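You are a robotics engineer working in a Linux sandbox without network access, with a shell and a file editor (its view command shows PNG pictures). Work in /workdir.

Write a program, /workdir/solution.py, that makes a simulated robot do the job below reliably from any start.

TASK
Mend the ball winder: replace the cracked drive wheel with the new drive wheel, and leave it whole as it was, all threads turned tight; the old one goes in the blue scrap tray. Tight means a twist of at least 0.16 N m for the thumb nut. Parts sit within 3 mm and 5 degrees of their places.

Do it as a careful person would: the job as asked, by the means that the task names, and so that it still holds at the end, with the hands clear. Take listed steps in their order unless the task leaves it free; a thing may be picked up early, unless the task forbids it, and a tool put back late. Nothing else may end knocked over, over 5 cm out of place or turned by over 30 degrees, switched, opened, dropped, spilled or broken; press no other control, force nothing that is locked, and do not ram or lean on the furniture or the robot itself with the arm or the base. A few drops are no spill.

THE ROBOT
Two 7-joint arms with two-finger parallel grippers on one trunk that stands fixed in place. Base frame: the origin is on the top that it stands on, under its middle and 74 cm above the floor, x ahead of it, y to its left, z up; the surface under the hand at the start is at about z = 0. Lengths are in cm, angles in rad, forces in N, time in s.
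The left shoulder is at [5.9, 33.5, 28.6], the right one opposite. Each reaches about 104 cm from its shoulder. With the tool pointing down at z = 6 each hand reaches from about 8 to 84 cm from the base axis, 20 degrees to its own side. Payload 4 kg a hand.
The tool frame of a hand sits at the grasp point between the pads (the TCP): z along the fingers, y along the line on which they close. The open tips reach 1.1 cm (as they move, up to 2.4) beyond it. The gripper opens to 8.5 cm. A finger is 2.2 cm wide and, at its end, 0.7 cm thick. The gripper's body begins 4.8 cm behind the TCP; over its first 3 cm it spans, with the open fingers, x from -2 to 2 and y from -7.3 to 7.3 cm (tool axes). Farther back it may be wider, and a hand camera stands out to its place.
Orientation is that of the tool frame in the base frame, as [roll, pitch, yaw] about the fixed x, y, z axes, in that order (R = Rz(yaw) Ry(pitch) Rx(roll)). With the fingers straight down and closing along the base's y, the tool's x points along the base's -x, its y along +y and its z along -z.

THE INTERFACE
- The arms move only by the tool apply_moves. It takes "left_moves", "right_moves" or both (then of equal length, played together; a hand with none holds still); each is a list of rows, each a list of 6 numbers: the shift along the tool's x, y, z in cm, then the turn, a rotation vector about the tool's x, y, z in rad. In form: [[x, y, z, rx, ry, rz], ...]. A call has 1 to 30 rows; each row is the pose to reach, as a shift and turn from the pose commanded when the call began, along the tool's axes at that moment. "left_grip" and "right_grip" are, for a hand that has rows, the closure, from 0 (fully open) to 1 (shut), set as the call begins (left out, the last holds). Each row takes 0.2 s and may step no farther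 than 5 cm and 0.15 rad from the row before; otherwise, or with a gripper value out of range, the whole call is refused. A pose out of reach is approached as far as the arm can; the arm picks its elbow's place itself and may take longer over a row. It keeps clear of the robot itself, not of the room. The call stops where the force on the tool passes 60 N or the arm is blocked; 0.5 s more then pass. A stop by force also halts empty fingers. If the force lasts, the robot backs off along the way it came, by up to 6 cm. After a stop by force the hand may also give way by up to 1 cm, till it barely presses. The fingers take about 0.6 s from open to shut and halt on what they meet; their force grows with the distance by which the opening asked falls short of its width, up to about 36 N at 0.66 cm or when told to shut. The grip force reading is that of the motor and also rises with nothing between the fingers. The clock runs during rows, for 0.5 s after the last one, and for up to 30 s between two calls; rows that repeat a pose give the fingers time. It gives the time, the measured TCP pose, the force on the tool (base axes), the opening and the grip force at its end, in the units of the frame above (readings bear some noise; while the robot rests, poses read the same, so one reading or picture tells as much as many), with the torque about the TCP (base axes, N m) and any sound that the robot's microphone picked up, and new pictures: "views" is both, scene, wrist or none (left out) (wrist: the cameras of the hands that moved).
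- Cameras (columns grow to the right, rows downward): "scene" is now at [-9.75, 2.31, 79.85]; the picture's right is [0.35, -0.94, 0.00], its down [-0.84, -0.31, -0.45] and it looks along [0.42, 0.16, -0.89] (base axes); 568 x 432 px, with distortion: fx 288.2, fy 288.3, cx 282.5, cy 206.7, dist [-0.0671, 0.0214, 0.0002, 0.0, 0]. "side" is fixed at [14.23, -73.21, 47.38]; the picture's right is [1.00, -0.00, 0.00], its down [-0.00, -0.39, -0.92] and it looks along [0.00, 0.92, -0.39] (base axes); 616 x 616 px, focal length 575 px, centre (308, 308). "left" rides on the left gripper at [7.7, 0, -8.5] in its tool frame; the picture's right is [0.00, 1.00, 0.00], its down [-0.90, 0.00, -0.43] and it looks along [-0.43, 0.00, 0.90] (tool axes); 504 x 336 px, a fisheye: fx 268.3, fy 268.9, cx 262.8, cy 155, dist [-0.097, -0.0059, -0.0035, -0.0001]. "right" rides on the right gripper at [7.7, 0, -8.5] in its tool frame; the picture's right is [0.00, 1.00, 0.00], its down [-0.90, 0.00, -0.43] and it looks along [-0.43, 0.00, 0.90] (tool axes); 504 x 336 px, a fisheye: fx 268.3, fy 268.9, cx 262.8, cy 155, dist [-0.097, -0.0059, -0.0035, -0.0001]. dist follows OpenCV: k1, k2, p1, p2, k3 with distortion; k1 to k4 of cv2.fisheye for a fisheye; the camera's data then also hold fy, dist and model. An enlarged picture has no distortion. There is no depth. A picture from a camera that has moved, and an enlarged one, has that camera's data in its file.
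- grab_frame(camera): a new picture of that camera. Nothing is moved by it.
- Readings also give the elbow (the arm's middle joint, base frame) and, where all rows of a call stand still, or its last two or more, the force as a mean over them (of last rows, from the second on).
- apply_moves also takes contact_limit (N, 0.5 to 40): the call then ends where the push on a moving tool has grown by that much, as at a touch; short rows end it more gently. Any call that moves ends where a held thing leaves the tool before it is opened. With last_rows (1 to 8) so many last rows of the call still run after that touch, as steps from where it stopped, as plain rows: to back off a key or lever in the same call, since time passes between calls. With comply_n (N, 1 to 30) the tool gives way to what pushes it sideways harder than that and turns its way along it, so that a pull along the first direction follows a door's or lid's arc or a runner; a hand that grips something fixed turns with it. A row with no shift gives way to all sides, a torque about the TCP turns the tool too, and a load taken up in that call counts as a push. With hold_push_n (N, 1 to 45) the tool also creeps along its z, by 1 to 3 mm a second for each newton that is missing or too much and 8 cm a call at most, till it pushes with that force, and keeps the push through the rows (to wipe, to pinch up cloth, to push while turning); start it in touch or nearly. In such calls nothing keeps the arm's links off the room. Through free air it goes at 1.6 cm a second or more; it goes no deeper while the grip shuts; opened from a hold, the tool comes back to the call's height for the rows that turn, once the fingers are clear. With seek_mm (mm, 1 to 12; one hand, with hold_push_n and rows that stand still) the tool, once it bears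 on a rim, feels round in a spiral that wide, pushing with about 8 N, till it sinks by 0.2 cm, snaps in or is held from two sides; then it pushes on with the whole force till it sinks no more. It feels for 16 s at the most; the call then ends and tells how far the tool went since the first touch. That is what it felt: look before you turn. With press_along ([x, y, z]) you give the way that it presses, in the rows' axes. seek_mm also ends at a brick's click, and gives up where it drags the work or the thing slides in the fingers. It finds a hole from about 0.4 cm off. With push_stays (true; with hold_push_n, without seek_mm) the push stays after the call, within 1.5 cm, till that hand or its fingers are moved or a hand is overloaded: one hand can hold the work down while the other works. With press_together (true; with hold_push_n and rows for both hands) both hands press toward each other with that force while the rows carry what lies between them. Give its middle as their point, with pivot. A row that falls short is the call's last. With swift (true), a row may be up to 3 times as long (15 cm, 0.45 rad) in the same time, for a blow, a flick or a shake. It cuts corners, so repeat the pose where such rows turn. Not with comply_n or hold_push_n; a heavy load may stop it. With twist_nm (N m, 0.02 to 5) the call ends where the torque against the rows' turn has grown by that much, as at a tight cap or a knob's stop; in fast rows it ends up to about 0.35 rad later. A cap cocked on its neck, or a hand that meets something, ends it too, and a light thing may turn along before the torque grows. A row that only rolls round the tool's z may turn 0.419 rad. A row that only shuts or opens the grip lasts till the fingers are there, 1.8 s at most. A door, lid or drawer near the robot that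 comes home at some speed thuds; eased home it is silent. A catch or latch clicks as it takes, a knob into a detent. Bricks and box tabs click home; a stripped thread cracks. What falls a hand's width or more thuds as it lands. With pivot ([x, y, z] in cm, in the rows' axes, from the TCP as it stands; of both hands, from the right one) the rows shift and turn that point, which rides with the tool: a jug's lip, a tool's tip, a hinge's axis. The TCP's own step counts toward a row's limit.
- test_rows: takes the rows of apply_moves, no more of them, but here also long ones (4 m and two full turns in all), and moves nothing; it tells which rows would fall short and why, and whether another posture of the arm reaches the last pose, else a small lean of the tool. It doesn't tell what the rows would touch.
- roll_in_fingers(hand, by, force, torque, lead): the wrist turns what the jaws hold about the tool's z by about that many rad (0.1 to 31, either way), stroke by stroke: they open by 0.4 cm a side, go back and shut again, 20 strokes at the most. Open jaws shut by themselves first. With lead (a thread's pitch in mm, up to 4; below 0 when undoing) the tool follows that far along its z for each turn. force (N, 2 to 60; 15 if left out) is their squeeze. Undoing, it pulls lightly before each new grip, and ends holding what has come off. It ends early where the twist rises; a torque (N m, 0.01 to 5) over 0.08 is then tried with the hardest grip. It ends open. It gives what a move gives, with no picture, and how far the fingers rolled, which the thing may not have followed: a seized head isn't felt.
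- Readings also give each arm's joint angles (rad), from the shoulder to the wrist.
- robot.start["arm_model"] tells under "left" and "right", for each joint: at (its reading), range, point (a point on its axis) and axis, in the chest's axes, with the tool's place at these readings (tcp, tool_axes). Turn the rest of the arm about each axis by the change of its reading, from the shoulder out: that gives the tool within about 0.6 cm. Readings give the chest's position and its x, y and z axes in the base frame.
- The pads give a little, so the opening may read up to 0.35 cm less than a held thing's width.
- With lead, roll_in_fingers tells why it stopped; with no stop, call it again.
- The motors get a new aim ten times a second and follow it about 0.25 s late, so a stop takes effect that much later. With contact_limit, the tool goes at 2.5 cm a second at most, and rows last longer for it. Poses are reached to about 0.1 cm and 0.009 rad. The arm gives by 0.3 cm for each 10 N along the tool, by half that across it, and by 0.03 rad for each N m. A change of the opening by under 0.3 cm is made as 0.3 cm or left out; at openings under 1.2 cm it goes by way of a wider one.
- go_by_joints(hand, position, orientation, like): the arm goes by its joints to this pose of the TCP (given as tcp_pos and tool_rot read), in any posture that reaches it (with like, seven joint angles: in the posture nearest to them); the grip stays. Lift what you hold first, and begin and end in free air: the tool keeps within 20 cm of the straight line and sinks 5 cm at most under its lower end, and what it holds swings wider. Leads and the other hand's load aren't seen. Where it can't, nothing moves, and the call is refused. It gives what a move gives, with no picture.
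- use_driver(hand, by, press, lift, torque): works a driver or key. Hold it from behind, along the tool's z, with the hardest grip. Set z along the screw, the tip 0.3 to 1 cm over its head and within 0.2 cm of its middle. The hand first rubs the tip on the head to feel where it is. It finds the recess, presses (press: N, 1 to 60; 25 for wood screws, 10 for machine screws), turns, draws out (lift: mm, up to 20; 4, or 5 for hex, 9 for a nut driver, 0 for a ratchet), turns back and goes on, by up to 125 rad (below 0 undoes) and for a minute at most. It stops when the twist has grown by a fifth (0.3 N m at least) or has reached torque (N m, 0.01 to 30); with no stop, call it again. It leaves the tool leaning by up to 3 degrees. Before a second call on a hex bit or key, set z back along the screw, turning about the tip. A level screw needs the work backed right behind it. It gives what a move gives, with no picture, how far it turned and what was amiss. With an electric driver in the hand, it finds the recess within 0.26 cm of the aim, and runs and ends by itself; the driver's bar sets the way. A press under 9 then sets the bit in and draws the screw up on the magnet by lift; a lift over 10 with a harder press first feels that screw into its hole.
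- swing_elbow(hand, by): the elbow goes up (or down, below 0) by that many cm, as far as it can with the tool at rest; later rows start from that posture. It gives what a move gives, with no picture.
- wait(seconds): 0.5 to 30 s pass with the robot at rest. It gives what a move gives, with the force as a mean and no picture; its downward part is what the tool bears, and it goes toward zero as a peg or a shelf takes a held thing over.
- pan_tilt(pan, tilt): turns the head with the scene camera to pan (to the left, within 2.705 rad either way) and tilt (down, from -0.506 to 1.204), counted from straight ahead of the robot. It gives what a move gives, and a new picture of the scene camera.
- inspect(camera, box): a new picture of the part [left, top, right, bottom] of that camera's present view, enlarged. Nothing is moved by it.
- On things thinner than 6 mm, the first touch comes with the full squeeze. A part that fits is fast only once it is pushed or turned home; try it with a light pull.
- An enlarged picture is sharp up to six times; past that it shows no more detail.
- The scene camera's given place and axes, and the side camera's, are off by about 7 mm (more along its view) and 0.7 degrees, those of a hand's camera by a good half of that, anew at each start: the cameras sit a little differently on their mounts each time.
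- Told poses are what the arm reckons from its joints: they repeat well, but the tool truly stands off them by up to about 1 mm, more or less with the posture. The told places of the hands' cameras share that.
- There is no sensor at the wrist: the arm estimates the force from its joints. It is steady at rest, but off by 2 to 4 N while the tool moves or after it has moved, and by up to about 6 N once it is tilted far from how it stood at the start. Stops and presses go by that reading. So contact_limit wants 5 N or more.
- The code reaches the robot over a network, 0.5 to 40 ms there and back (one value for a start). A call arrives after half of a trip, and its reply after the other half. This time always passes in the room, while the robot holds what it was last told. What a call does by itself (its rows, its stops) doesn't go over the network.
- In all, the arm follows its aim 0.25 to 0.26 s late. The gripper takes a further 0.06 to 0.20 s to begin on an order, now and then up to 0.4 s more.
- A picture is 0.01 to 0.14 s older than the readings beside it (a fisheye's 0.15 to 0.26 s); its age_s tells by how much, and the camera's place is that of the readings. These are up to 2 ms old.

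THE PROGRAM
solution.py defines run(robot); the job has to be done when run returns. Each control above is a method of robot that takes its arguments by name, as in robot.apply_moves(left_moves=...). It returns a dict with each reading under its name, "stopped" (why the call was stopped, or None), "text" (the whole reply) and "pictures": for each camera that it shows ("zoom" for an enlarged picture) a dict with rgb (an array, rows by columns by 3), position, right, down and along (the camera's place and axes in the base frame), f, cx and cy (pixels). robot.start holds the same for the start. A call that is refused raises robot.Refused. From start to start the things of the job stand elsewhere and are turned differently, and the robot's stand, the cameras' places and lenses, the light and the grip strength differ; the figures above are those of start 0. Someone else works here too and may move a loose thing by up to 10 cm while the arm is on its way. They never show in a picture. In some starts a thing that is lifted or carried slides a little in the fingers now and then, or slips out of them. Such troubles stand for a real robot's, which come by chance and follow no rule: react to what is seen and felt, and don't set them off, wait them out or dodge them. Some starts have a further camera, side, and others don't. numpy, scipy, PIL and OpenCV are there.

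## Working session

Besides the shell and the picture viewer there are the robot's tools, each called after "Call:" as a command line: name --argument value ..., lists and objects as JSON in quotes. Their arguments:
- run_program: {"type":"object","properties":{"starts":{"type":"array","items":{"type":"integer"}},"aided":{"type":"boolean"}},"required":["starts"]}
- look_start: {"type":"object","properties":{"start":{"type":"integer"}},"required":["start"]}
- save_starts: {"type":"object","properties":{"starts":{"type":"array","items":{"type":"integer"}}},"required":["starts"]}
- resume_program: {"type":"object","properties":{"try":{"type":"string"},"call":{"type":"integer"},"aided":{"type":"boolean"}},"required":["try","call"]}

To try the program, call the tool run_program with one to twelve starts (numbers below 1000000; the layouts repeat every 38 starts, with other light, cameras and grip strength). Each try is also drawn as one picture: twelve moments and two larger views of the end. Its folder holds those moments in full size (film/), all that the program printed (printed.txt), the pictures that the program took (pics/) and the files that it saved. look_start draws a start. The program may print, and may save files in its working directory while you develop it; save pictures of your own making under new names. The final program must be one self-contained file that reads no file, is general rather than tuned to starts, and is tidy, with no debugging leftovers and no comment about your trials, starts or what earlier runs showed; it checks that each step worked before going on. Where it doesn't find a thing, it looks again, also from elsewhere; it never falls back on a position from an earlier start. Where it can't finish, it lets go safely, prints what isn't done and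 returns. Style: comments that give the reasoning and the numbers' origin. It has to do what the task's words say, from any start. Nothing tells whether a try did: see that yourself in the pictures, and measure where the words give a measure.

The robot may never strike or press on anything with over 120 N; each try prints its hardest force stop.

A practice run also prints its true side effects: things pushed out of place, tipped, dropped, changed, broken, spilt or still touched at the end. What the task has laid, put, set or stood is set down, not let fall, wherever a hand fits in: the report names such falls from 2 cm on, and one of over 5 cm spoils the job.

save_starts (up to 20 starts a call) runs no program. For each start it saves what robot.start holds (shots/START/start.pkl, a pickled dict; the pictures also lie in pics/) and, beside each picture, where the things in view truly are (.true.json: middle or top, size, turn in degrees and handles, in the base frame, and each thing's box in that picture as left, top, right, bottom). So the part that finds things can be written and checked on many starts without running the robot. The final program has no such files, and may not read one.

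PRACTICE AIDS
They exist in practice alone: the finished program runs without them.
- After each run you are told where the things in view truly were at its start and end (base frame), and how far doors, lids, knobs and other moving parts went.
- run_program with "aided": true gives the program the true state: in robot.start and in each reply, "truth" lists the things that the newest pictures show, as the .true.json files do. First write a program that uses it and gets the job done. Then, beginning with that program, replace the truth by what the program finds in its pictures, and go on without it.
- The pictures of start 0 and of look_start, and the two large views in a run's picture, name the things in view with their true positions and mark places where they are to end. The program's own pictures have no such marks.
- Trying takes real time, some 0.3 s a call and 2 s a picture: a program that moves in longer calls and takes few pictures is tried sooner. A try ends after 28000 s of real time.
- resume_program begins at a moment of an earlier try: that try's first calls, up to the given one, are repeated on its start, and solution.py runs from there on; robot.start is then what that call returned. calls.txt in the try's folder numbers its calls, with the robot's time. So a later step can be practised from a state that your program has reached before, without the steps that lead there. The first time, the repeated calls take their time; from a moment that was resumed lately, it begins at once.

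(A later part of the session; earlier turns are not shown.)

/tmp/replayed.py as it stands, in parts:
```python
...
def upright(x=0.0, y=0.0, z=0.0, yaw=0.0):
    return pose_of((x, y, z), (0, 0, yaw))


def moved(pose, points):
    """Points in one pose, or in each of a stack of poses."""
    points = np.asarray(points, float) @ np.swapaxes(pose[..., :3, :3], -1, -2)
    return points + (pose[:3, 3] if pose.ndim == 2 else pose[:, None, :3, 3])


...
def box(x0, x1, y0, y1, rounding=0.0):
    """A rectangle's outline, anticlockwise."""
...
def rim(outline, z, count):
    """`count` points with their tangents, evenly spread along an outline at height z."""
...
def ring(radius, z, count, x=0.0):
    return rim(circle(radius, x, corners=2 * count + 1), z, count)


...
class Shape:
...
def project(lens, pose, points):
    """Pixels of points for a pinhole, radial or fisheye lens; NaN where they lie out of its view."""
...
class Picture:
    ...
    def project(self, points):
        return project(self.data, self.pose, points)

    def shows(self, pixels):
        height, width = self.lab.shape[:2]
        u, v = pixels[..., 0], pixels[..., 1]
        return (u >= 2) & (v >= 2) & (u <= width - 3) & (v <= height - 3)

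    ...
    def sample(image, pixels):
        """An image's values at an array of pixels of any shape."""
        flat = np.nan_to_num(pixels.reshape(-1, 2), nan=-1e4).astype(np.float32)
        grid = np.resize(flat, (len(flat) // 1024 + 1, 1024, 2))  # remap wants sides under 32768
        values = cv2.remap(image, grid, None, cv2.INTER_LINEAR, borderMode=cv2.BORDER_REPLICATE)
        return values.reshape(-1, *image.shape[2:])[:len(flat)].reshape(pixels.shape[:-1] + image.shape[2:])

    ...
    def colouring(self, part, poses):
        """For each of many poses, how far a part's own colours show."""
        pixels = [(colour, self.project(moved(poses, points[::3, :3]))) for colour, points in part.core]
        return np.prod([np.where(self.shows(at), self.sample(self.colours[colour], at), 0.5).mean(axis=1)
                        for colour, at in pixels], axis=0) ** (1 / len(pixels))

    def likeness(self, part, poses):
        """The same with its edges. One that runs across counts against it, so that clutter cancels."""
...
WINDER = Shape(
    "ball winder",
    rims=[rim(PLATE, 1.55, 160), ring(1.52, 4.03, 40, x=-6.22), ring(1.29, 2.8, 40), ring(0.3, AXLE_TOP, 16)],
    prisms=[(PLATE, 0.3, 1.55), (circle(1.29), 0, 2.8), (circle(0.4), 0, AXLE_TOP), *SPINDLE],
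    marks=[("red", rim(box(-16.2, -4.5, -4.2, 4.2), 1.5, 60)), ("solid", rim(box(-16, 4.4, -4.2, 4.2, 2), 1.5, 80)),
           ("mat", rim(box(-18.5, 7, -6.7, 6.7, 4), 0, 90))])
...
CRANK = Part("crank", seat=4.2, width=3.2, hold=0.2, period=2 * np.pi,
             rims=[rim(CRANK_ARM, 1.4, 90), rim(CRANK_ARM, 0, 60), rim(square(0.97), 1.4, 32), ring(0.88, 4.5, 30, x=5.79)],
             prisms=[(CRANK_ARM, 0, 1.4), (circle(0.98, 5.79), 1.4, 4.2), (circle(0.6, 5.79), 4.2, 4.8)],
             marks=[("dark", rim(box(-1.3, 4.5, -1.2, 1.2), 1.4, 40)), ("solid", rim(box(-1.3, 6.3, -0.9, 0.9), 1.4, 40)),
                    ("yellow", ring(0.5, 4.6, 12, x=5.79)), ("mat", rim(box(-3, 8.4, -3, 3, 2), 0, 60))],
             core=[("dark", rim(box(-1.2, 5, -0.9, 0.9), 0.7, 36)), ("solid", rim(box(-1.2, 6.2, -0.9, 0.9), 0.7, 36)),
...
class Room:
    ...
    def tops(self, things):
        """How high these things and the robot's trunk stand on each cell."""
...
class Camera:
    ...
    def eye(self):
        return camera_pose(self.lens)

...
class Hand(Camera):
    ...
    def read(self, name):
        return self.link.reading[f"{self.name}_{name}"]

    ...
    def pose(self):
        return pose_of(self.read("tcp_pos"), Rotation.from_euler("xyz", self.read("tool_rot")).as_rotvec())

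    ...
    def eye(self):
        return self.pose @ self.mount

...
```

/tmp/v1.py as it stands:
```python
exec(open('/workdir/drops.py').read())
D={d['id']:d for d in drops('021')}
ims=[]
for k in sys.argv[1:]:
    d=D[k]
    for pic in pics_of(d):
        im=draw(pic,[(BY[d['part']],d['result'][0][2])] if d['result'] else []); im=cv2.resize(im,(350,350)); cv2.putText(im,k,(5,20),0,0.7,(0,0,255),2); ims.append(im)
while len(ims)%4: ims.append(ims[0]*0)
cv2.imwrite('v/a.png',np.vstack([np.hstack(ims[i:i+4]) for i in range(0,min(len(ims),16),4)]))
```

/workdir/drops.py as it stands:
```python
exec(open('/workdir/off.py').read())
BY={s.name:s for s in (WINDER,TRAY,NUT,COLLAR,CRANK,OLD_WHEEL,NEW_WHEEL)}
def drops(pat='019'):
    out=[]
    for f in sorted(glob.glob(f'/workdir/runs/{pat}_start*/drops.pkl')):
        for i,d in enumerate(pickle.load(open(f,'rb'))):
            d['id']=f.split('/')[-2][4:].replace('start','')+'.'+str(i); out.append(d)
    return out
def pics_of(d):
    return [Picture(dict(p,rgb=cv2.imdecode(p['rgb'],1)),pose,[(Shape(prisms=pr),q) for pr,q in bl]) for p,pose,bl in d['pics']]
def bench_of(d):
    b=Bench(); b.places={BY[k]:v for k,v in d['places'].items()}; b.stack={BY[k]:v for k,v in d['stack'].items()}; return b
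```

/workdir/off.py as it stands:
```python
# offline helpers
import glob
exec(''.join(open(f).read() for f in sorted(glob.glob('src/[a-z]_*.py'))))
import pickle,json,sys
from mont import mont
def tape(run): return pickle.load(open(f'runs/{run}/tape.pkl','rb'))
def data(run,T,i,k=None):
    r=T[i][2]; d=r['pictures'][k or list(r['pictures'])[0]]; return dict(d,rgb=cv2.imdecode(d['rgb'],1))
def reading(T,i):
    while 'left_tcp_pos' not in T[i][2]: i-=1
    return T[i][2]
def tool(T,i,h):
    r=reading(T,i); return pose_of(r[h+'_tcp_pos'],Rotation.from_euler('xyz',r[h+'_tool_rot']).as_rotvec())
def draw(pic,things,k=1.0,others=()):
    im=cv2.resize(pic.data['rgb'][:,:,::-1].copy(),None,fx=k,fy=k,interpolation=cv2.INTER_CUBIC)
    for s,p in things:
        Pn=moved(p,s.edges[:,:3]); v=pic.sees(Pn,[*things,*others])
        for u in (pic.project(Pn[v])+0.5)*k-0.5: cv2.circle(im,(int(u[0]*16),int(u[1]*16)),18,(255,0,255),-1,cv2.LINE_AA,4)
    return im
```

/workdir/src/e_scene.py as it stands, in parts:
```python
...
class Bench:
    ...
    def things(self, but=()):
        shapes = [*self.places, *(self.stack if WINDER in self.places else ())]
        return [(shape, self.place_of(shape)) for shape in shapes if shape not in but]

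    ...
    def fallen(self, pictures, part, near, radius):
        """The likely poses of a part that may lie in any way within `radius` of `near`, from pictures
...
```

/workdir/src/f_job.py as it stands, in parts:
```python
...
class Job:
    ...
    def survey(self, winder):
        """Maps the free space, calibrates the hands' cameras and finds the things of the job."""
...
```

View /workdir/v/a.png

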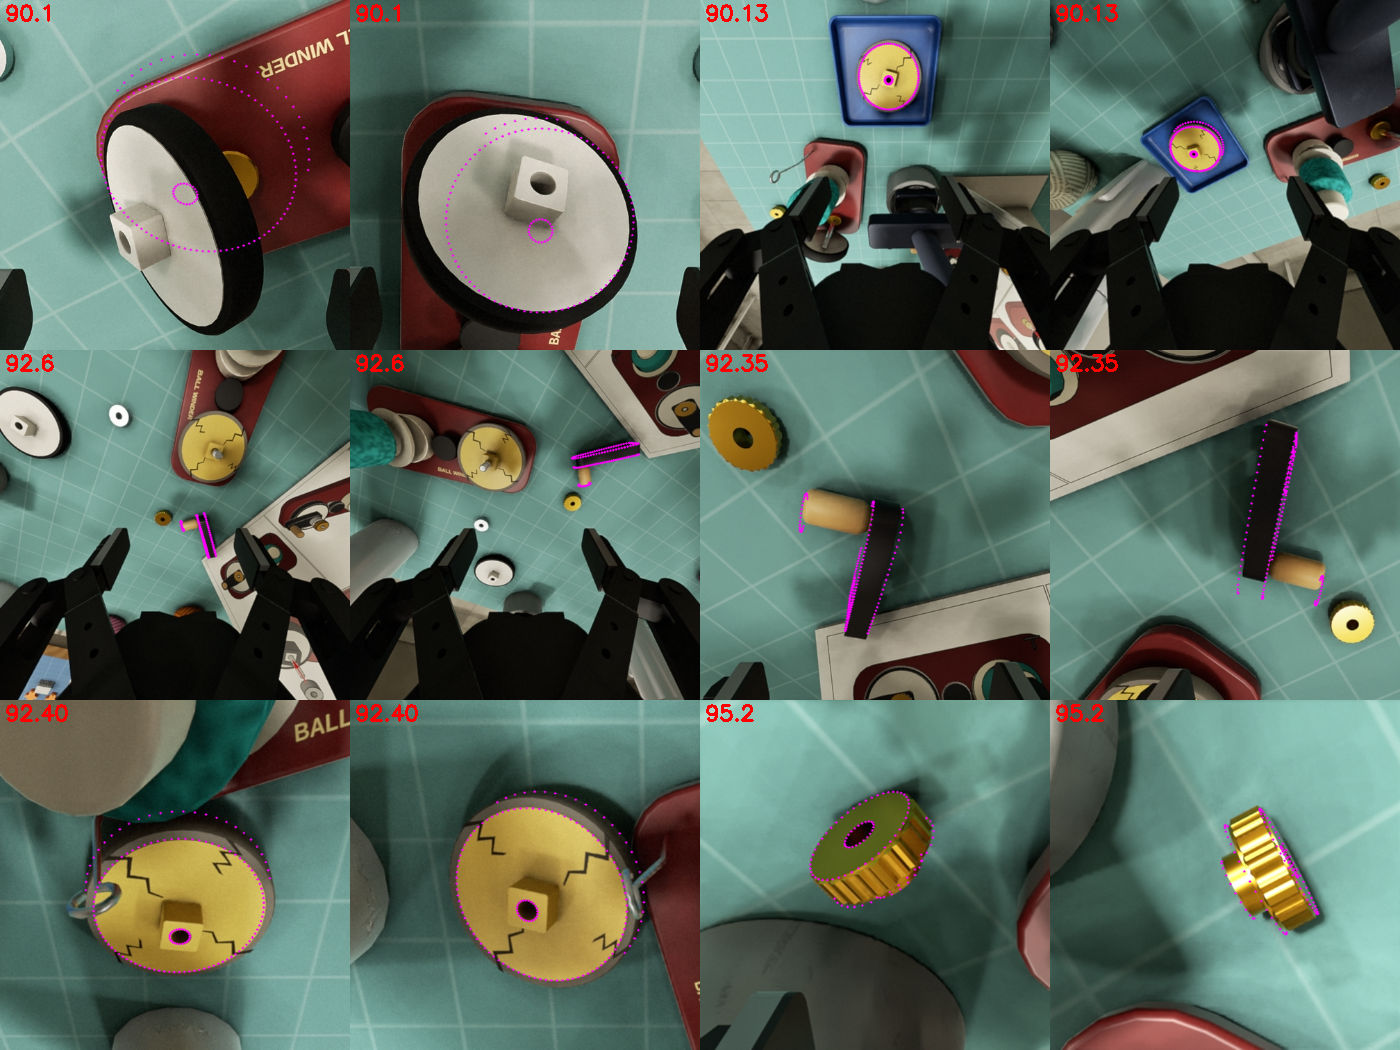

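```bash
cd /workdir && cat replay.py; cat > /tmp/xm.py <<'E'
def MAIN(robot):
    j=Job(robot); j.survey(WINDER); b=j.bench
    H=np.maximum(b.room.height,0); T=b.room.tops(b.things())
    im=cv2.applyColorMap((H/27*255).astype(np.uint8),cv2.COLORMAP_JET); im[T>0]=255
    im=im[10:170,50:330][::-1,::-1]
    cv2.imwrite('/workdir/v/map_%s.png'%os.environ['TAG'],cv2.resize(im,None,fx=2.5,fy=2.5,interpolation=cv2.INTER_NEAREST))
E
for r in 021_start95 021_start77 021_start91 020_start43 021_start94 021_start85; do TAG=$r python3 replay.py $r 60 /tmp/xm.py >/dev/null 2>&1; done; python3 -c "
import cv2,glob,numpy as np
I=[]
for f in sorted(glob.glob('v/map_02*.png')):
    im=cv2.imread(f); cv2.putText(im,f[6:-4],(5,20),0,0.7,(255,255,255),2); I.append(im)
cv2.imwrite('v/a.png',np.vstack([np.hstack(I[i:i+2]) for i in (0,2,4)]))"
```

```text
# replay.py RUN : runs the present code offline on a tape, as far as the calls agree
import sys,glob
src=''.join(open(f).read() for f in sorted(glob.glob('/workdir/src/[a-z]_*.py')))+open('/workdir/dbg.py').read()
open('/tmp/replayed.py','w').write(src)
exec(compile(src,'/tmp/replayed.py','exec'))
RESUME=('/workdir/runs/'+sys.argv[1],int(sys.argv[2]) if len(sys.argv)>2 else 99999)
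if len(sys.argv)>3: exec(open(sys.argv[3]).read())
run(None)
```

View /workdir/v/a.png

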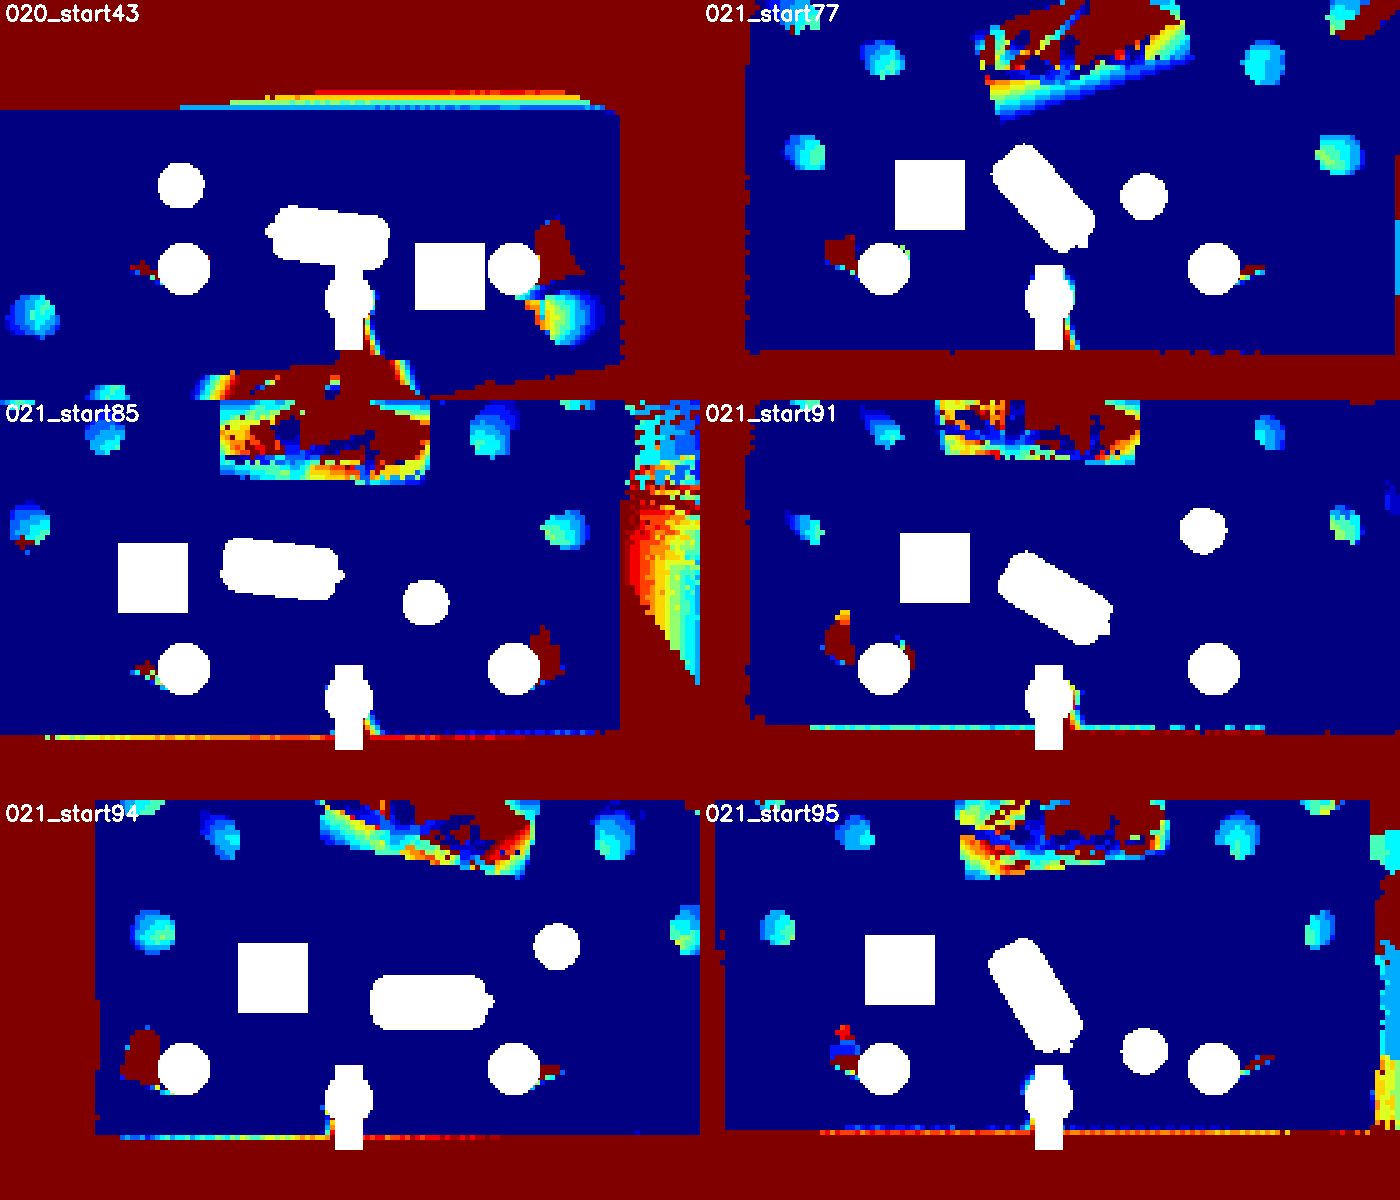

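```bash
cd /workdir && grep -l "no free way" runs/*/log.txt; grep -h "^\[2[56].\] fallen\|^\[5[012].\] fallen" runs/021_start92/log.txt | cut -c1-220; cat t_fall.py; python3 /tmp/v1.py 92.7 92.34; python3 - <<'E'
exec(open('/workdir/drops.py').read())
# wide looks: merit of the guess that is right, and of the wrong ones
for pat in ('020','021'):
  for d in drops(pat):
    if d['radius']>10 and d['truth'] and d['result']:
        c=np.array(d['truth']['centre']); part=BY[d['part']]
        if np.linalg.norm(c[:2]-d['near'][:2,3])>17: continue
        out=[]
        for r in d['result']:
            p=[x for x in r if np.ndim(x)==2][0]
            mid=moved(p,(2.65*(part is CRANK),0,0.7)); out.append('%.2f%s'%(r[0],'*' if np.linalg.norm(mid[:2]-c[:2])<2.5 else ''))
        print(d['id'],part.name[:5],*out,end=' | ')
E
```

```text
runs/018_start14/log.txt
runs/021_start90/log.txt
[252] fallen crank (1.42, '(41.99 6.78 1.67 | -175.5 tilt 85.2)', 0.52) (0.93, '(24.63 25.47 2.60 | -12.6 tilt 93.7)', 0.38)  true (40.57 5.03 1.5 | 135 90)
[260] fallen crank (0.88, '(43.46 2.92 1.87 | -142.3 tilt 90.0)', 0.26) (0.83, '(38.08 9.91 2.27 | -177.4 tilt 78.5)', 0.28)  true (40.57 5.03 1.5 | 135 90)
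[268] fallen crank (0.99, '(26.50 26.91 1.74 | 112.2 tilt 7.6)', 0.36) (0.76, '(28.07 27.53 8.54 | 66.9 tilt 89.2)', 0.39)  true (40.57 5.03 1.5 | 135 90)
[500] fallen crank (1.39, '(42.58 6.73 1.95 | 159.4 tilt 99.0)', 0.46) (0.95, '(42.77 6.90 1.97 | -13.6 tilt 90.0)', 0.28)  true (40.57 5.03 1.5 | 135 90)
[512] fallen crank (1.68, '(41.95 7.08 1.77 | 46.4 tilt 90.0)', 0.56) (1.03, '(40.83 6.38 1.97 | -111.6 tilt 84.8)', 0.46)  true (40.57 5.03 1.5 | 135 90)
[523] fallen crank (1.83, '(42.30 6.70 2.06 | 45.1 tilt 90.0)', 0.71) (0.94, '(40.98 3.89 1.85 | 42.6 tilt 90.0)', 0.3)  true (40.57 5.03 1.5 | 135 90)
exec(open('/workdir/drops.py').read())
import time
from multiprocessing import Pool
def P(p): return '(%.1f %.1f %.1f | %.0f tilt %.0f)'%(*p[:3,3],np.degrees(np.arctan2(p[1,0],p[0,0])),np.degrees(tilt_of(p))) if p is not None else 'None'
def true_of(p): return ''
OUT=[]
def say(*a): OUT.append(' '.join(map(str,a)))
def one(d):
    OUT.clear(); part=BY[d['part']]; b=bench_of(d); pics=pics_of(d); t0=time.time()
    r=(b.fallen(pics,part,d['near'],d.get('radius',16)) or [[None]])[0][-1]; t=d['truth']; msg=''
    if t:
        msg='true %s %s'%(t['centre'],t['tilt'])
        if r is not None:
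            c=moved(r,{NUT:(0,0,.7),COLLAR:(0,0,.45),CRANK:(2.65,0,2.4)}.get(part,(0,0,1.4))); e=np.linalg.norm(c-t['centre']); dt=abs(np.degrees(tilt_of(r))-t['tilt'])
            if part is COLLAR: dt=min(dt,180-dt)
            msg+=' err %.2f %.0f %s'%(e,dt,'BAD' if e>0.5 or dt>10 else '')
        else: msg+=' MISS'
    return d['id'],'\n'.join(OUT),msg,round(time.time()-t0,1),r
if __name__=='__main__':
    pat=sys.argv[1]; D=drops(pat)
    if len(sys.argv)>2: D=[d for d in D if d['id'] in sys.argv[2:]]; DEBUG=True
    cv2.setNumThreads(1)
    with Pool(2) as p: R=p.map(one,D,1)
    for r in R: print(*r[:4])
    pickle.dump({r[0]:r[4] for r in R},open('/tmp/fallen.pkl','wb'))Traceback (most recent call last):
  File "<stdin>", line 11, in <module>
TypeError: only length-1 arrays can be converted to Python scalars
```

View /workdir/v/a.png

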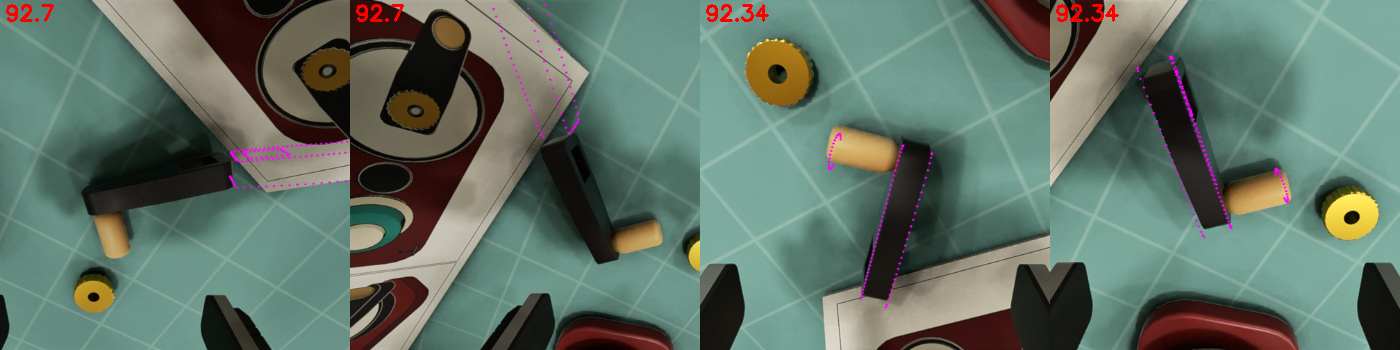

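```bash
cd /workdir && sed -i "s/'\*'\*right(d,p)/'*'*int(right(d,p))/" t_fall.py; time python3 t_fall.py 021
```

```text
76.0 crank W t0 1.96/0.61* 1.25/0.37 0.90/0.32 3s 
76.1 crank c t0 2.19/0.84* 2.19/0.84* 1.05/0.29 1s 
76.2 new w W t0 1.74/0.37* 1.28/0.49 1.11/0.26 2s 
76.3 new w c t0 2.09/0.86* 2.08/0.84* 2.05/0.82* 1s 
76.4 crank W t0 1.92/0.52* 1.16/0.42 1.07/0.46 3s 
76.5 crank c t0 2.04/0.76* 2.04/0.76* 2.04/0.76* 1s 
76.6 crank W t15 1.68/0.57* 1.11/0.37 0.83/0.25 3s 
76.7 crank c t15 1.89/0.72* 1.88/0.73* 1.01/0.22 2s 
76.8 crank W t0 1.94/0.51* 1.94/0.51* 1.02/0.00 3s 
76.9 crank c t0 2.13/0.75* 2.12/0.75* 0.90/0.20 1s 
76.10 thumb W t0 2.01/0.52* 1.98/0.55* 1.73/0.29 2s 
76.11 thumb c t0 2.18/0.91* 2.15/0.93* 1.50/0.45 1s 
77.0 colla W t0 2.03/0.45* 2.01/0.43* 1.54/0.50 2s 
77.1 colla c t0 2.46/0.95* 2.44/0.96* 1.33/0.38 1s 
77.2 crank W t90 1.00/0.41 0.70/0.14* 0.67/0.21 3s 
77.4 crank c t90 0.81/0.61* 0.65/0.17 0.60/0.16 1s 
77.16 crank W t90  0s 
79.0 colla W t0 2.44/0.81* 1.77/0.57 1.51/0.53 2s 
79.1 colla c t0 2.44/0.95* 2.43/0.95* 1.35/0.46 1s 
79.2 crack W t0 2.32/0.63* 2.32/0.63* 2.31/0.63* 2s 
79.3 crack c t0 2.47/0.91* 2.47/0.91* 2.46/0.90* 1s 
79.4 crack W t0 2.35/0.65* 2.34/0.65* 2.34/0.65* 2s 
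79.5 crack c t0 2.49/0.92* 2.48/0.92* 2.48/0.91* 1s 
79.6 new w W t0 2.23/0.50* 2.23/0.49* 2.22/0.49* 2s 
79.7 new w c t0 2.57/0.94* 2.57/0.94* 2.57/0.94* 1s 
79.8 crank W t0 2.01/0.63* 0.99/0.20 0.98/0.18* 2s 
79.9 crank c t0 2.01/0.74* 2.01/0.73* 1.24/0.32* 1s 
79.10 colla W t0 2.05/0.47* 2.05/0.47* 1.59/0.39 2s 
79.11 colla c t0 2.37/0.90* 2.36/0.90* 2.35/0.90* 1s 
81.0 colla W t0 1.92/0.45* 1.29/0.26 1.21/0.24 2s 
81.1 colla c t0 2.31/0.91* 2.28/0.91* 1.22/0.37 1s 
81.2 crank W t90 1.03/0.24 0.91/0.20 0.77/0.00 3s 
81.11 crank W t90 1.39/0.27* 1.30/0.23* 0.95/0.15 3s 
81.12 crank c t90 1.85/0.73* 1.48/0.45* 0.99/0.22 1s 
81.13 crank W t0 2.00/0.62* 2.00/0.62* 1.04/0.00 3s 
81.14 crank c t0 2.17/0.81* 2.17/0.80* 1.35/0.32* 1s 
81.15 crank W t0 1.86/0.47* 1.06/0.16* 0.97/0.00 3s 
81.16 crank c t0 2.09/0.74* 2.09/0.74* 1.12/0.29 1s 
81.17 crank W t0 2.03/0.60* 1.48/0.54 1.19/0.18* 3s 
81.18 crank c t0 2.15/0.77* 2.15/0.77* 2.06/0.76* 1s 
81.19 colla W t0 2.13/0.58* 2.05/0.49* 1.94/0.45 2s 
81.20 colla c t0 2.32/0.91* 2.31/0.91* 1.27/0.39 1s 
81.21 colla W t180 2.09/0.44* 1.85/0.40 1.61/0.35 2s 
81.22 colla c t180 2.27/0.90* 2.27/0.90* 1.22/0.48 1s 
81.23 thumb W t0 1.86/0.48* 1.86/0.48* 1.63/0.32 2s 
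81.24 thumb c t0 2.21/0.95* 2.18/0.91* 2.17/0.91* 1s 
83.0 thumb W t0 1.40/0.26 1.29/0.29 1.23/0.32 2s 
83.1 thumb c t0 2.20/0.93* 2.14/0.93* 1.63/0.55 1s 
83.2 colla W t180 2.30/0.67* 1.24/0.49 0.95/0.10 2s 
83.3 colla c t180 2.49/0.98* 2.47/0.97* 1.15/0.52 1s 
83.4 colla W t180 2.32/0.69* 2.29/0.66* 1.72/0.50 2s 
83.5 colla c t180 2.41/0.92* 2.39/0.92* 1.43/0.51 1s 
83.6 crank W t0 0.56/0.46 0.46/0.19 0.40/0.00 3s 
83.12 crank W t0 1.97/0.68* 1.30/0.43 1.17/0.24 3s 
83.13 crank c t0 2.12/0.84* 2.12/0.84* 0.96/0.26 1s 
83.14 thumb W t0 2.08/0.64* 2.07/0.63* 1.91/0.53 2s 
83.15 thumb c t0 2.22/0.95* 2.16/0.92* 2.15/0.92* 1s 
85.0 thumb W t180 2.12/0.63* 1.86/0.38 1.67/0.27 2s 
85.1 thumb c t180 2.13/0.88* 2.10/0.87* 1.65/0.59 1s 
85.2 thumb W t90 1.53/0.39* 1.36/0.34* 1.29/0.35 2s 
85.3 thumb c t90 2.07/0.88* 2.03/0.86* 1.40/0.56 1s 
85.4 thumb W t0 2.00/0.58* 1.99/0.57* 1.70/0.34 2s 
85.5 thumb c t0 2.17/0.93* 2.15/0.91* 1.52/0.48 1s 
85.6 new w W t0 2.48/0.74* 2.47/0.73* 2.47/0.73* 2s 
85.7 new w c t0 2.57/0.96* 2.57/0.96* 2.56/0.95* 2s 
85.8 crank W t0 1.87/0.53* 0.99/0.45 0.84/0.43 3s 
85.9 crank c t0 2.13/0.83* 2.13/0.83* 1.04/0.28 1s 
85.10 colla W t0 2.19/0.63* 1.66/0.44 1.58/0.33 2s 
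85.11 colla c t0 2.44/0.95* 2.43/0.95* 1.44/0.46 1s 
85.12 colla W t0 1.83/0.62* 1.30/0.51 1.28/0.34 2s 
85.13 colla c t0 2.09/0.89* 2.09/0.89* 0.92/0.48 1s 
85.14 colla W t0 2.25/0.64* 2.25/0.64* 1.34/0.36 2s 
85.15 colla c t0 2.39/0.93* 2.38/0.93* 1.34/0.38 1s 
85.16 thumb W t180 1.94/0.49* 1.75/0.31 1.43/0.30 2s 
85.17 thumb c t180 2.06/0.84* 2.05/0.85* 1.67/0.58 1s 
85.18 thumb W t90 1.51/0.44* 1.40/0.34 1.22/0.27* 1s 
85.19 thumb c t90 1.62/0.60 1.50/0.59 1.39/0.51* 1s 
85.20 thumb c t90 2.12/0.91* 1.59/0.57* 1.37/0.49* 1s 
85.21 thumb W t0 1.93/0.53* 1.92/0.58* 1.91/0.57* 1s 
85.22 thumb c t0 2.26/0.96* 2.26/0.96* 1.57/0.50 1s 
87.0 colla W t0 2.15/0.57* 2.15/0.57* 1.26/0.25 2s 
87.7 colla W t0 1.25/0.19 1.21/0.51 1.04/0.29 2s 
87.10 colla W t0 1.37/0.50 1.33/0.30* 1.31/0.43 3s 
87.12 colla c t0 2.55/0.97* 2.55/0.97* 1.44/0.42 1s 
87.13 crank W t0 1.94/0.64* 0.91/0.29 0.85/0.25 3s 
87.14 crank c t0 2.17/0.82* 2.16/0.82* 1.21/0.33 1s 
87.15 crack W t0 2.38/0.74* 2.36/0.72* 2.36/0.72* 2s 
87.16 crack c t0 2.54/0.98* 2.54/0.97* 2.54/0.97* 1s 
87.17 colla W t0 2.13/0.61* 1.51/0.33 1.48/0.35 2s 
87.18 colla c t0 2.55/0.98* 2.55/0.98* 2.54/0.98* 1s 
87.19 colla W t0 2.30/0.66* 2.30/0.66* 1.23/0.21 1s 
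87.20 colla c t0 2.37/0.92* 2.36/0.93* 1.31/0.39 1s 
87.21 thumb W t180 2.20/0.69* 1.92/0.45 1.32/0.28 2s 
87.22 thumb c t180 2.09/0.85* 2.02/0.79* 1.54/0.51 1s 
87.23 thumb W t90 1.47/0.41* 1.45/0.39* 1.35/0.32* 1s 
87.24 thumb c t90 2.14/0.88* 1.54/0.56* 1.39/0.47* 1s 
87.25 thumb c t90 2.12/0.91* 1.64/0.63* 1.33/0.42* 1s 
87.26 thumb W t0 1.88/0.61* 1.86/0.59* 1.60/0.35 1s 
87.27 thumb c t0 2.13/0.91* 2.10/0.87* 2.10/0.87* 1s 
90.0 new w W t57 1.92/0.70* 1.83/0.61* 1.58/0.23* 2s 
90.1 new w c t57 2.15/0.93* 2.10/0.87* 1.31/0.33 1s 
90.6 new w c t57 2.08/0.94* 2.06/0.94* 1.31/0.31 1s 
90.22 new w c t57 1.99/0.91* 1.99/0.91* 1.82/0.75* 1s 
90.23 new w W t57 2.06/0.85* 2.06/0.84* 1.67/0.44* 2s 
90.24 new w c t57 2.19/0.94* 2.17/0.93* 1.22/0.40* 1s 
90.25 new w c t57 1.90/0.85* 0.99/0.36 0.98/0.29 1s 
90.27 new w W t57 2.00/0.77* 1.99/0.78* 1.82/0.61* 2s 
90.28 new w c t57 2.16/0.92* 2.13/0.92* 1.78/0.66* 1s 
90.29 new w c t57 1.99/0.89* 1.98/0.89* 1.96/0.87* 1s 
90.32 new w W t57 2.00/0.75* 1.99/0.76* 1.28/0.25 2s 
90.33 new w c t57 2.16/0.93* 2.15/0.93* 1.37/0.38 1s 
90.36 new w W t57 1.99/0.76* 1.95/0.70* 1.76/0.53* 2s 
90.37 new w c t57 2.03/0.92* 1.35/0.51* 1.12/0.32 1s 
90.38 new w c t57 2.18/0.94* 2.17/0.95* 2.17/0.94* 1s 
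90.39 new w c t57 2.09/0.94* 1.21/0.32 1.17/0.31 1s 
91.0 thumb W t180 1.91/0.37* 1.90/0.43 1.62/0.35 2s 
91.1 thumb c t180 1.95/0.71* 1.94/0.74* 1.65/0.54 1s 
91.2 thumb W t90 1.57/0.46* 1.51/0.42* 1.35/0.27* 2s 
91.3 thumb c t90 1.98/0.87* 1.41/0.54* 1.35/0.50 1s 
91.6 thumb c t90 1.93/0.84* 1.66/0.64* 1.29/0.45 1s 
91.7 thumb W t0 1.80/0.46 1.75/0.37* 1.72/0.34* 1s 
91.8 thumb c t0 2.22/0.95* 2.21/0.94* 1.55/0.50 1s 
91.9 crank W t90 0.92/0.00 0.83/0.21 0.83/0.12 3s 
91.10 crank c t90 1.71/0.67* 1.13/0.34 0.94/0.20 1s 
91.26 crank W t90 1.21/0.20 0.78/0.35* 0.59/0.00 3s 
91.27 crank c t90 1.58/0.50* 1.06/0.26* 0.73/0.19 1s 
91.28 crank c t90 1.29/0.56* 0.86/0.19 0.85/0.19 1s 
91.33 crank c t90 1.33/0.56* 0.60/0.00 0.60/0.00 1s 
91.36 crank c t90 1.13/0.52 0.60/0.00 0.60/0.00 1s 
91.40 crank W t90 1.09/0.59* 0.75/0.10 0.73/0.20 3s 
91.41 crank c t90 1.87/0.78* 1.86/0.77* 0.61/0.10 1s 
91.42 crank W t0 1.91/0.59* 1.03/0.14 1.01/0.19 3s 
91.43 crank c t0 2.05/0.77* 2.05/0.77* 1.11/0.27 1s 
91.44 new w W t0 2.22/0.53* 2.22/0.53* 2.22/0.53* 2s 
91.45 new w c t0 2.58/0.97* 2.58/0.96* 2.57/0.96* 1s 
91.46 colla W t0 2.00/0.46* 1.57/0.37 1.53/0.37 2s 
91.47 colla c t0 2.49/0.95* 2.46/0.95* 1.27/0.39 1s 
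92.0 thumb W t0 1.96/0.48 1.81/0.37 1.72/0.28 2s 
92.2 thumb W t90 1.87/0.67* 1.29/0.33* 1.26/0.41 2s 
92.3 thumb c t90 2.08/0.85* 2.06/0.86* 1.28/0.41 1s 
92.4 thumb W t0 1.87/0.62* 1.87/0.61* 1.45/0.24 2s 
92.5 thumb c t0 2.15/0.92* 2.13/0.90* 2.11/0.88* 1s 
92.6 crank W t90 1.52/0.63* 0.84/0.41 0.76/0.18 3s 
92.7 crank c t90 1.75/0.71* 1.74/0.71* 1.33/0.44* 1s 
92.11 crank W t90 1.17/0.36* 1.12/0.18 1.10/0.20 3s 
92.24 crank W t90 1.34/0.34* 1.29/0.55 1.26/0.48 2s 
92.25 crank c t90 1.38/0.54* 0.84/0.17 0.83/0.19 1s 
92.34 crank c t90 1.16/0.58* 1.13/0.52 0.89/0.26 1s 
92.35 crank c t90 1.81/0.69* 1.03/0.45 0.70/0.15 1s 
92.36 crank c t90 1.84/0.72* 1.05/0.45 1.03/0.52 1s 
92.37 crank W t0 2.04/0.59* 1.06/0.40 1.04/0.20 2s 
92.38 crank c t0 2.15/0.83* 2.15/0.83* 0.94/0.22 1s 
92.39 crack W t12 1.88/0.53* 1.88/0.54* 1.87/0.53* 2s 
92.40 crack c t12 2.20/0.74* 2.19/0.73* 2.17/0.73* 1s 
94.0 colla W t0 2.46/0.83* 1.72/0.49 1.43/0.44 2s 
94.1 colla c t0 2.43/0.93* 2.41/0.92* 1.18/0.39 1s 
94.2 crack W t20 2.48/0.86* 2.47/0.86* 2.46/0.85* 2s 
94.3 crack c t20 2.51/0.94* 2.51/0.95* 2.50/0.95* 1s 
94.4 crack W t0 2.44/0.78* 2.44/0.78* 2.44/0.78* 2s 
94.5 crack c t0 2.49/0.94* 2.48/0.94* 2.48/0.94* 1s 
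94.6 thumb W t0 2.10/0.63* 1.86/0.42 1.79/0.56* 1s 
94.7 thumb c t0 2.22/0.94* 2.15/0.92* 2.15/0.92* 1s 
95.0 thumb W t90 1.80/0.59* 1.66/0.44 1.63/0.42* 2s 
95.2 thumb c t90 2.05/0.84* 2.02/0.86* 1.77/0.67* 1s 
real	2m15.290s
user	4m25.543s
sys	0m1.460s
```

```bash
cd /workdir && cat > /tmp/t4.py <<'E'
exec(open('/workdir/t_fall.py').read().split("if __name__")[0])
D={d['id']:d for d in drops('021')}
def parts(pic,part,pose):
    poses=pose[None]; L=pic.likeness(part,poses)[0]; c=pic.colouring(part,poses)[0]
    cs=[np.where(pic.shows(at),pic.sample(pic.colours[col],at),0.5).mean() for col,at in [(col,pic.project(moved(poses,p[::3,:3]))) for col,p in part.core]]
    return 'L%.2f c%.2f(%s)'%(L,c,' '.join('%.1f'%x for x in cs))
for ref,ids in (('81.12',['81.2','81.11','81.12']),('91.41',['91.9','91.10','91.26','91.28','91.36','91.41']),('92.36',['92.6','92.11','92.25','92.34']),('77.4',['77.2','77.4'])):
    d=D[ref]; true=[p for m,s,p in bench_of(d).fallen(pics_of(d),CRANK,d['near'],d['radius']) if right(d,p)][0]
    for k in ids:
        d=D[k]; pics=pics_of(d); R=bench_of(d).fallen(pics,CRANK,d['near'],d['radius']); F=[p for m,s,p in R if not right(d,p)][0]
        print(k,'true',[parts(p,CRANK,true) for p in pics],'false',[parts(p,CRANK,F) for p in pics])
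E
python3 /tmp/t4.py;  python3 /tmp/v1.py 81.2 91.9 91.28 91.36 77.2 77.4 92.25 91.26
```

```text
81.2 true ['L0.71 c0.67(0.4 0.7 1.0)', 'L1.23 c1.00(1.0 1.0 1.0)'] false ['L0.99 c0.45(0.4 0.6 0.4)', 'L1.25 c0.64(0.8 1.0 0.3)']
81.11 true ['L1.13 c1.00(1.0 1.0 1.0)', 'L1.22 c1.00(1.0 1.0 1.0)'] false ['L0.71 c0.36(1.0 0.9 0.1)', 'L0.91 c0.52(0.9 1.0 0.2)']
81.12 true ['L1.23 c1.00(1.0 1.0 1.0)', 'L1.08 c0.95(0.9 1.0 1.0)'] false ['L0.73 c0.73(0.8 0.6 0.9)', 'L0.83 c0.77(0.9 0.5 1.0)']
91.9 true ['L0.34 c0.00(0.0 0.0 0.0)', 'L0.32 c0.00(0.0 0.0 0.0)'] false ['L0.58 c0.44(0.4 0.4 0.5)', 'L1.26 c0.57(0.7 0.8 0.3)']
91.10 true ['L0.50 c0.50(0.5 0.5 0.5)', 'L0.50 c0.44(0.4 0.4 0.5)'] false ['L0.88 c0.77(1.0 0.9 0.5)', 'L0.69 c0.70(1.0 0.9 0.4)']
91.26 true ['L0.37 c0.00(0.0 0.0 0.0)', 'L0.33 c0.00(0.0 0.0 0.0)'] false ['L1.12 c0.87(1.0 1.0 0.7)', 'L1.09 c0.86(0.7 0.9 1.0)']
91.28 true ['L0.47 c0.33(0.2 0.3 0.5)', 'L0.33 c0.00(0.0 0.0 0.0)'] false ['L0.71 c0.81(0.8 0.7 1.0)', 'L0.66 c0.59(0.7 0.3 0.9)']
91.36 true ['L0.49 c0.36(0.3 0.3 0.5)', 'L0.53 c0.41(0.4 0.4 0.5)'] false ['L1.04 c0.89(0.8 0.9 1.0)', 'L1.02 c0.84(0.7 0.9 1.0)']
91.41 true ['L1.10 c0.91(0.8 1.0 1.0)', 'L1.18 c0.93(1.0 1.0 0.8)'] false ['L0.48 c0.38(0.3 0.3 0.5)', 'L0.53 c0.33(0.2 0.3 0.5)']
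92.6 true ['L1.16 c1.00(1.0 1.0 1.0)', 'L0.93 c1.00(1.0 1.0 1.0)'] false ['L1.21 c0.89(0.7 1.0 1.0)', 'L0.85 c0.49(0.3 0.6 0.7)']
92.11 true ['L0.99 c0.91(0.8 1.0 1.0)', 'L1.03 c0.97(0.9 1.0 1.0)'] false ['L0.91 c0.68(0.3 1.0 1.0)', 'L0.96 c0.67(1.0 1.0 0.3)']
92.25 true ['L0.81 c0.96(1.0 1.0 0.9)', 'L0.89 c0.98(1.0 1.0 1.0)'] false ['L0.73 c0.63(0.6 1.0 0.4)', 'L0.64 c0.80(0.6 1.0 0.8)']
92.34 true ['L1.03 c1.00(1.0 1.0 1.0)', 'L1.16 c1.00(1.0 1.0 1.0)'] false ['L0.91 c0.65(0.6 1.0 0.5)', 'L0.82 c0.67(0.7 0.9 0.5)']
77.2 true ['L0.83 c0.99(1.0 1.0 1.0)', 'L0.94 c0.91(1.0 1.0 0.8)'] false ['L0.54 c0.11(0.7 1.0 0.0)', 'L1.14 c0.77(1.0 0.9 0.5)']
77.4 true ['L0.83 c0.77(0.8 1.0 0.6)', 'L0.87 c0.98(1.0 1.0 0.9)'] false ['L0.72 c0.84(0.7 0.8 1.0)', 'L0.84 c0.94(1.0 0.9 1.0)']
```

View /workdir/v/a.png

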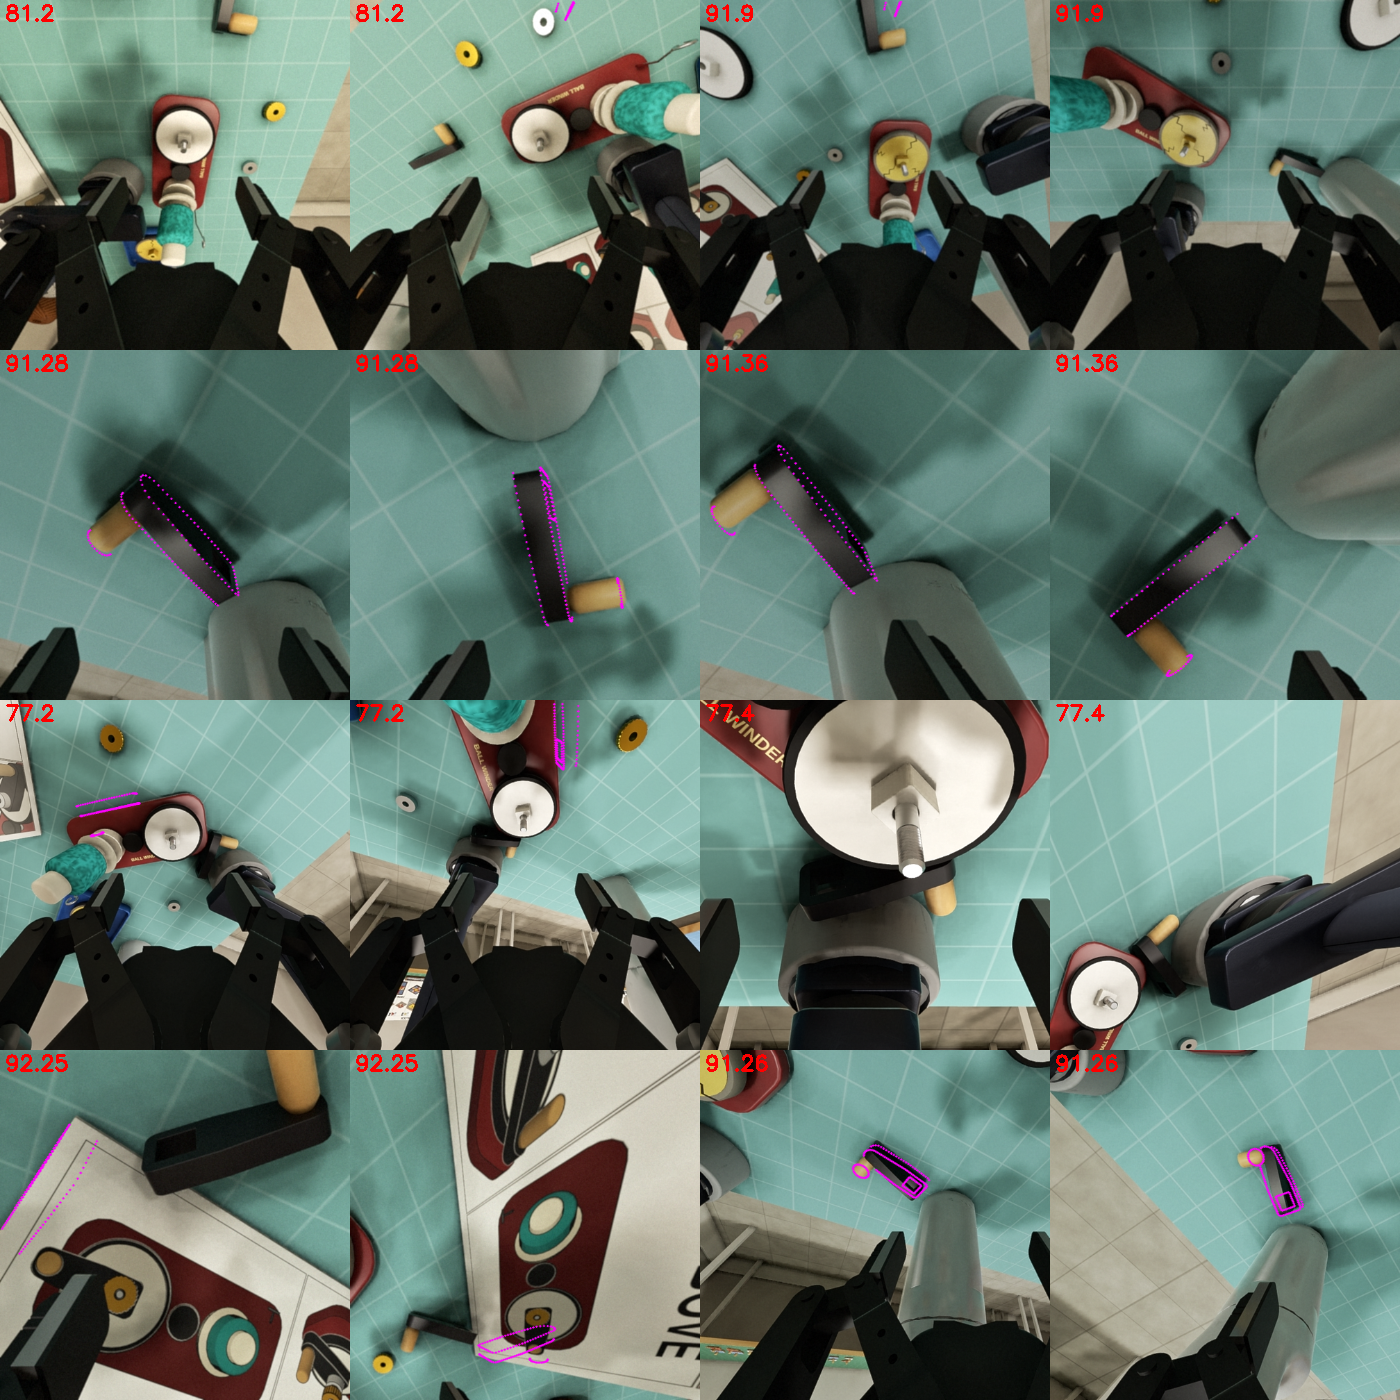

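```bash
cd /workdir && cat > /tmp/v2.py <<'E'
exec(open('/workdir/drops.py').read())
D={d['id']:d for d in drops('021')}
ims=[]
foot=Shape(rims=[ring(4.2,0,60),ring(4.2,4.5,60),rim(box(-10,6.3,-2.5,2.5),12,120)])
ped=Shape(rims=[ring(3.8,0,60),ring(3.8,10,60)])
for k,i in (('77.4',0),('77.4',1),('95.2',0),('91.9',0),('91.36',0),('91.36',1),('91.26',0),('90.13',0)):
    pic=pics_of(D[k])[i]
    im=draw(pic,[(foot,np.eye(4)),(ped,upright(6,-33)),(ped,upright(6,33))]); im=cv2.resize(im,(400,400),interpolation=cv2.INTER_AREA); cv2.putText(im,k,(5,20),0,0.7,(0,0,255),2); ims.append(im)
cv2.imwrite('v/a.png',np.vstack([np.hstack(ims[i:i+4]) for i in range(0,min(len(ims),16),4)]))
E
python3 /tmp/v2.py
```

```text
(no output)
```

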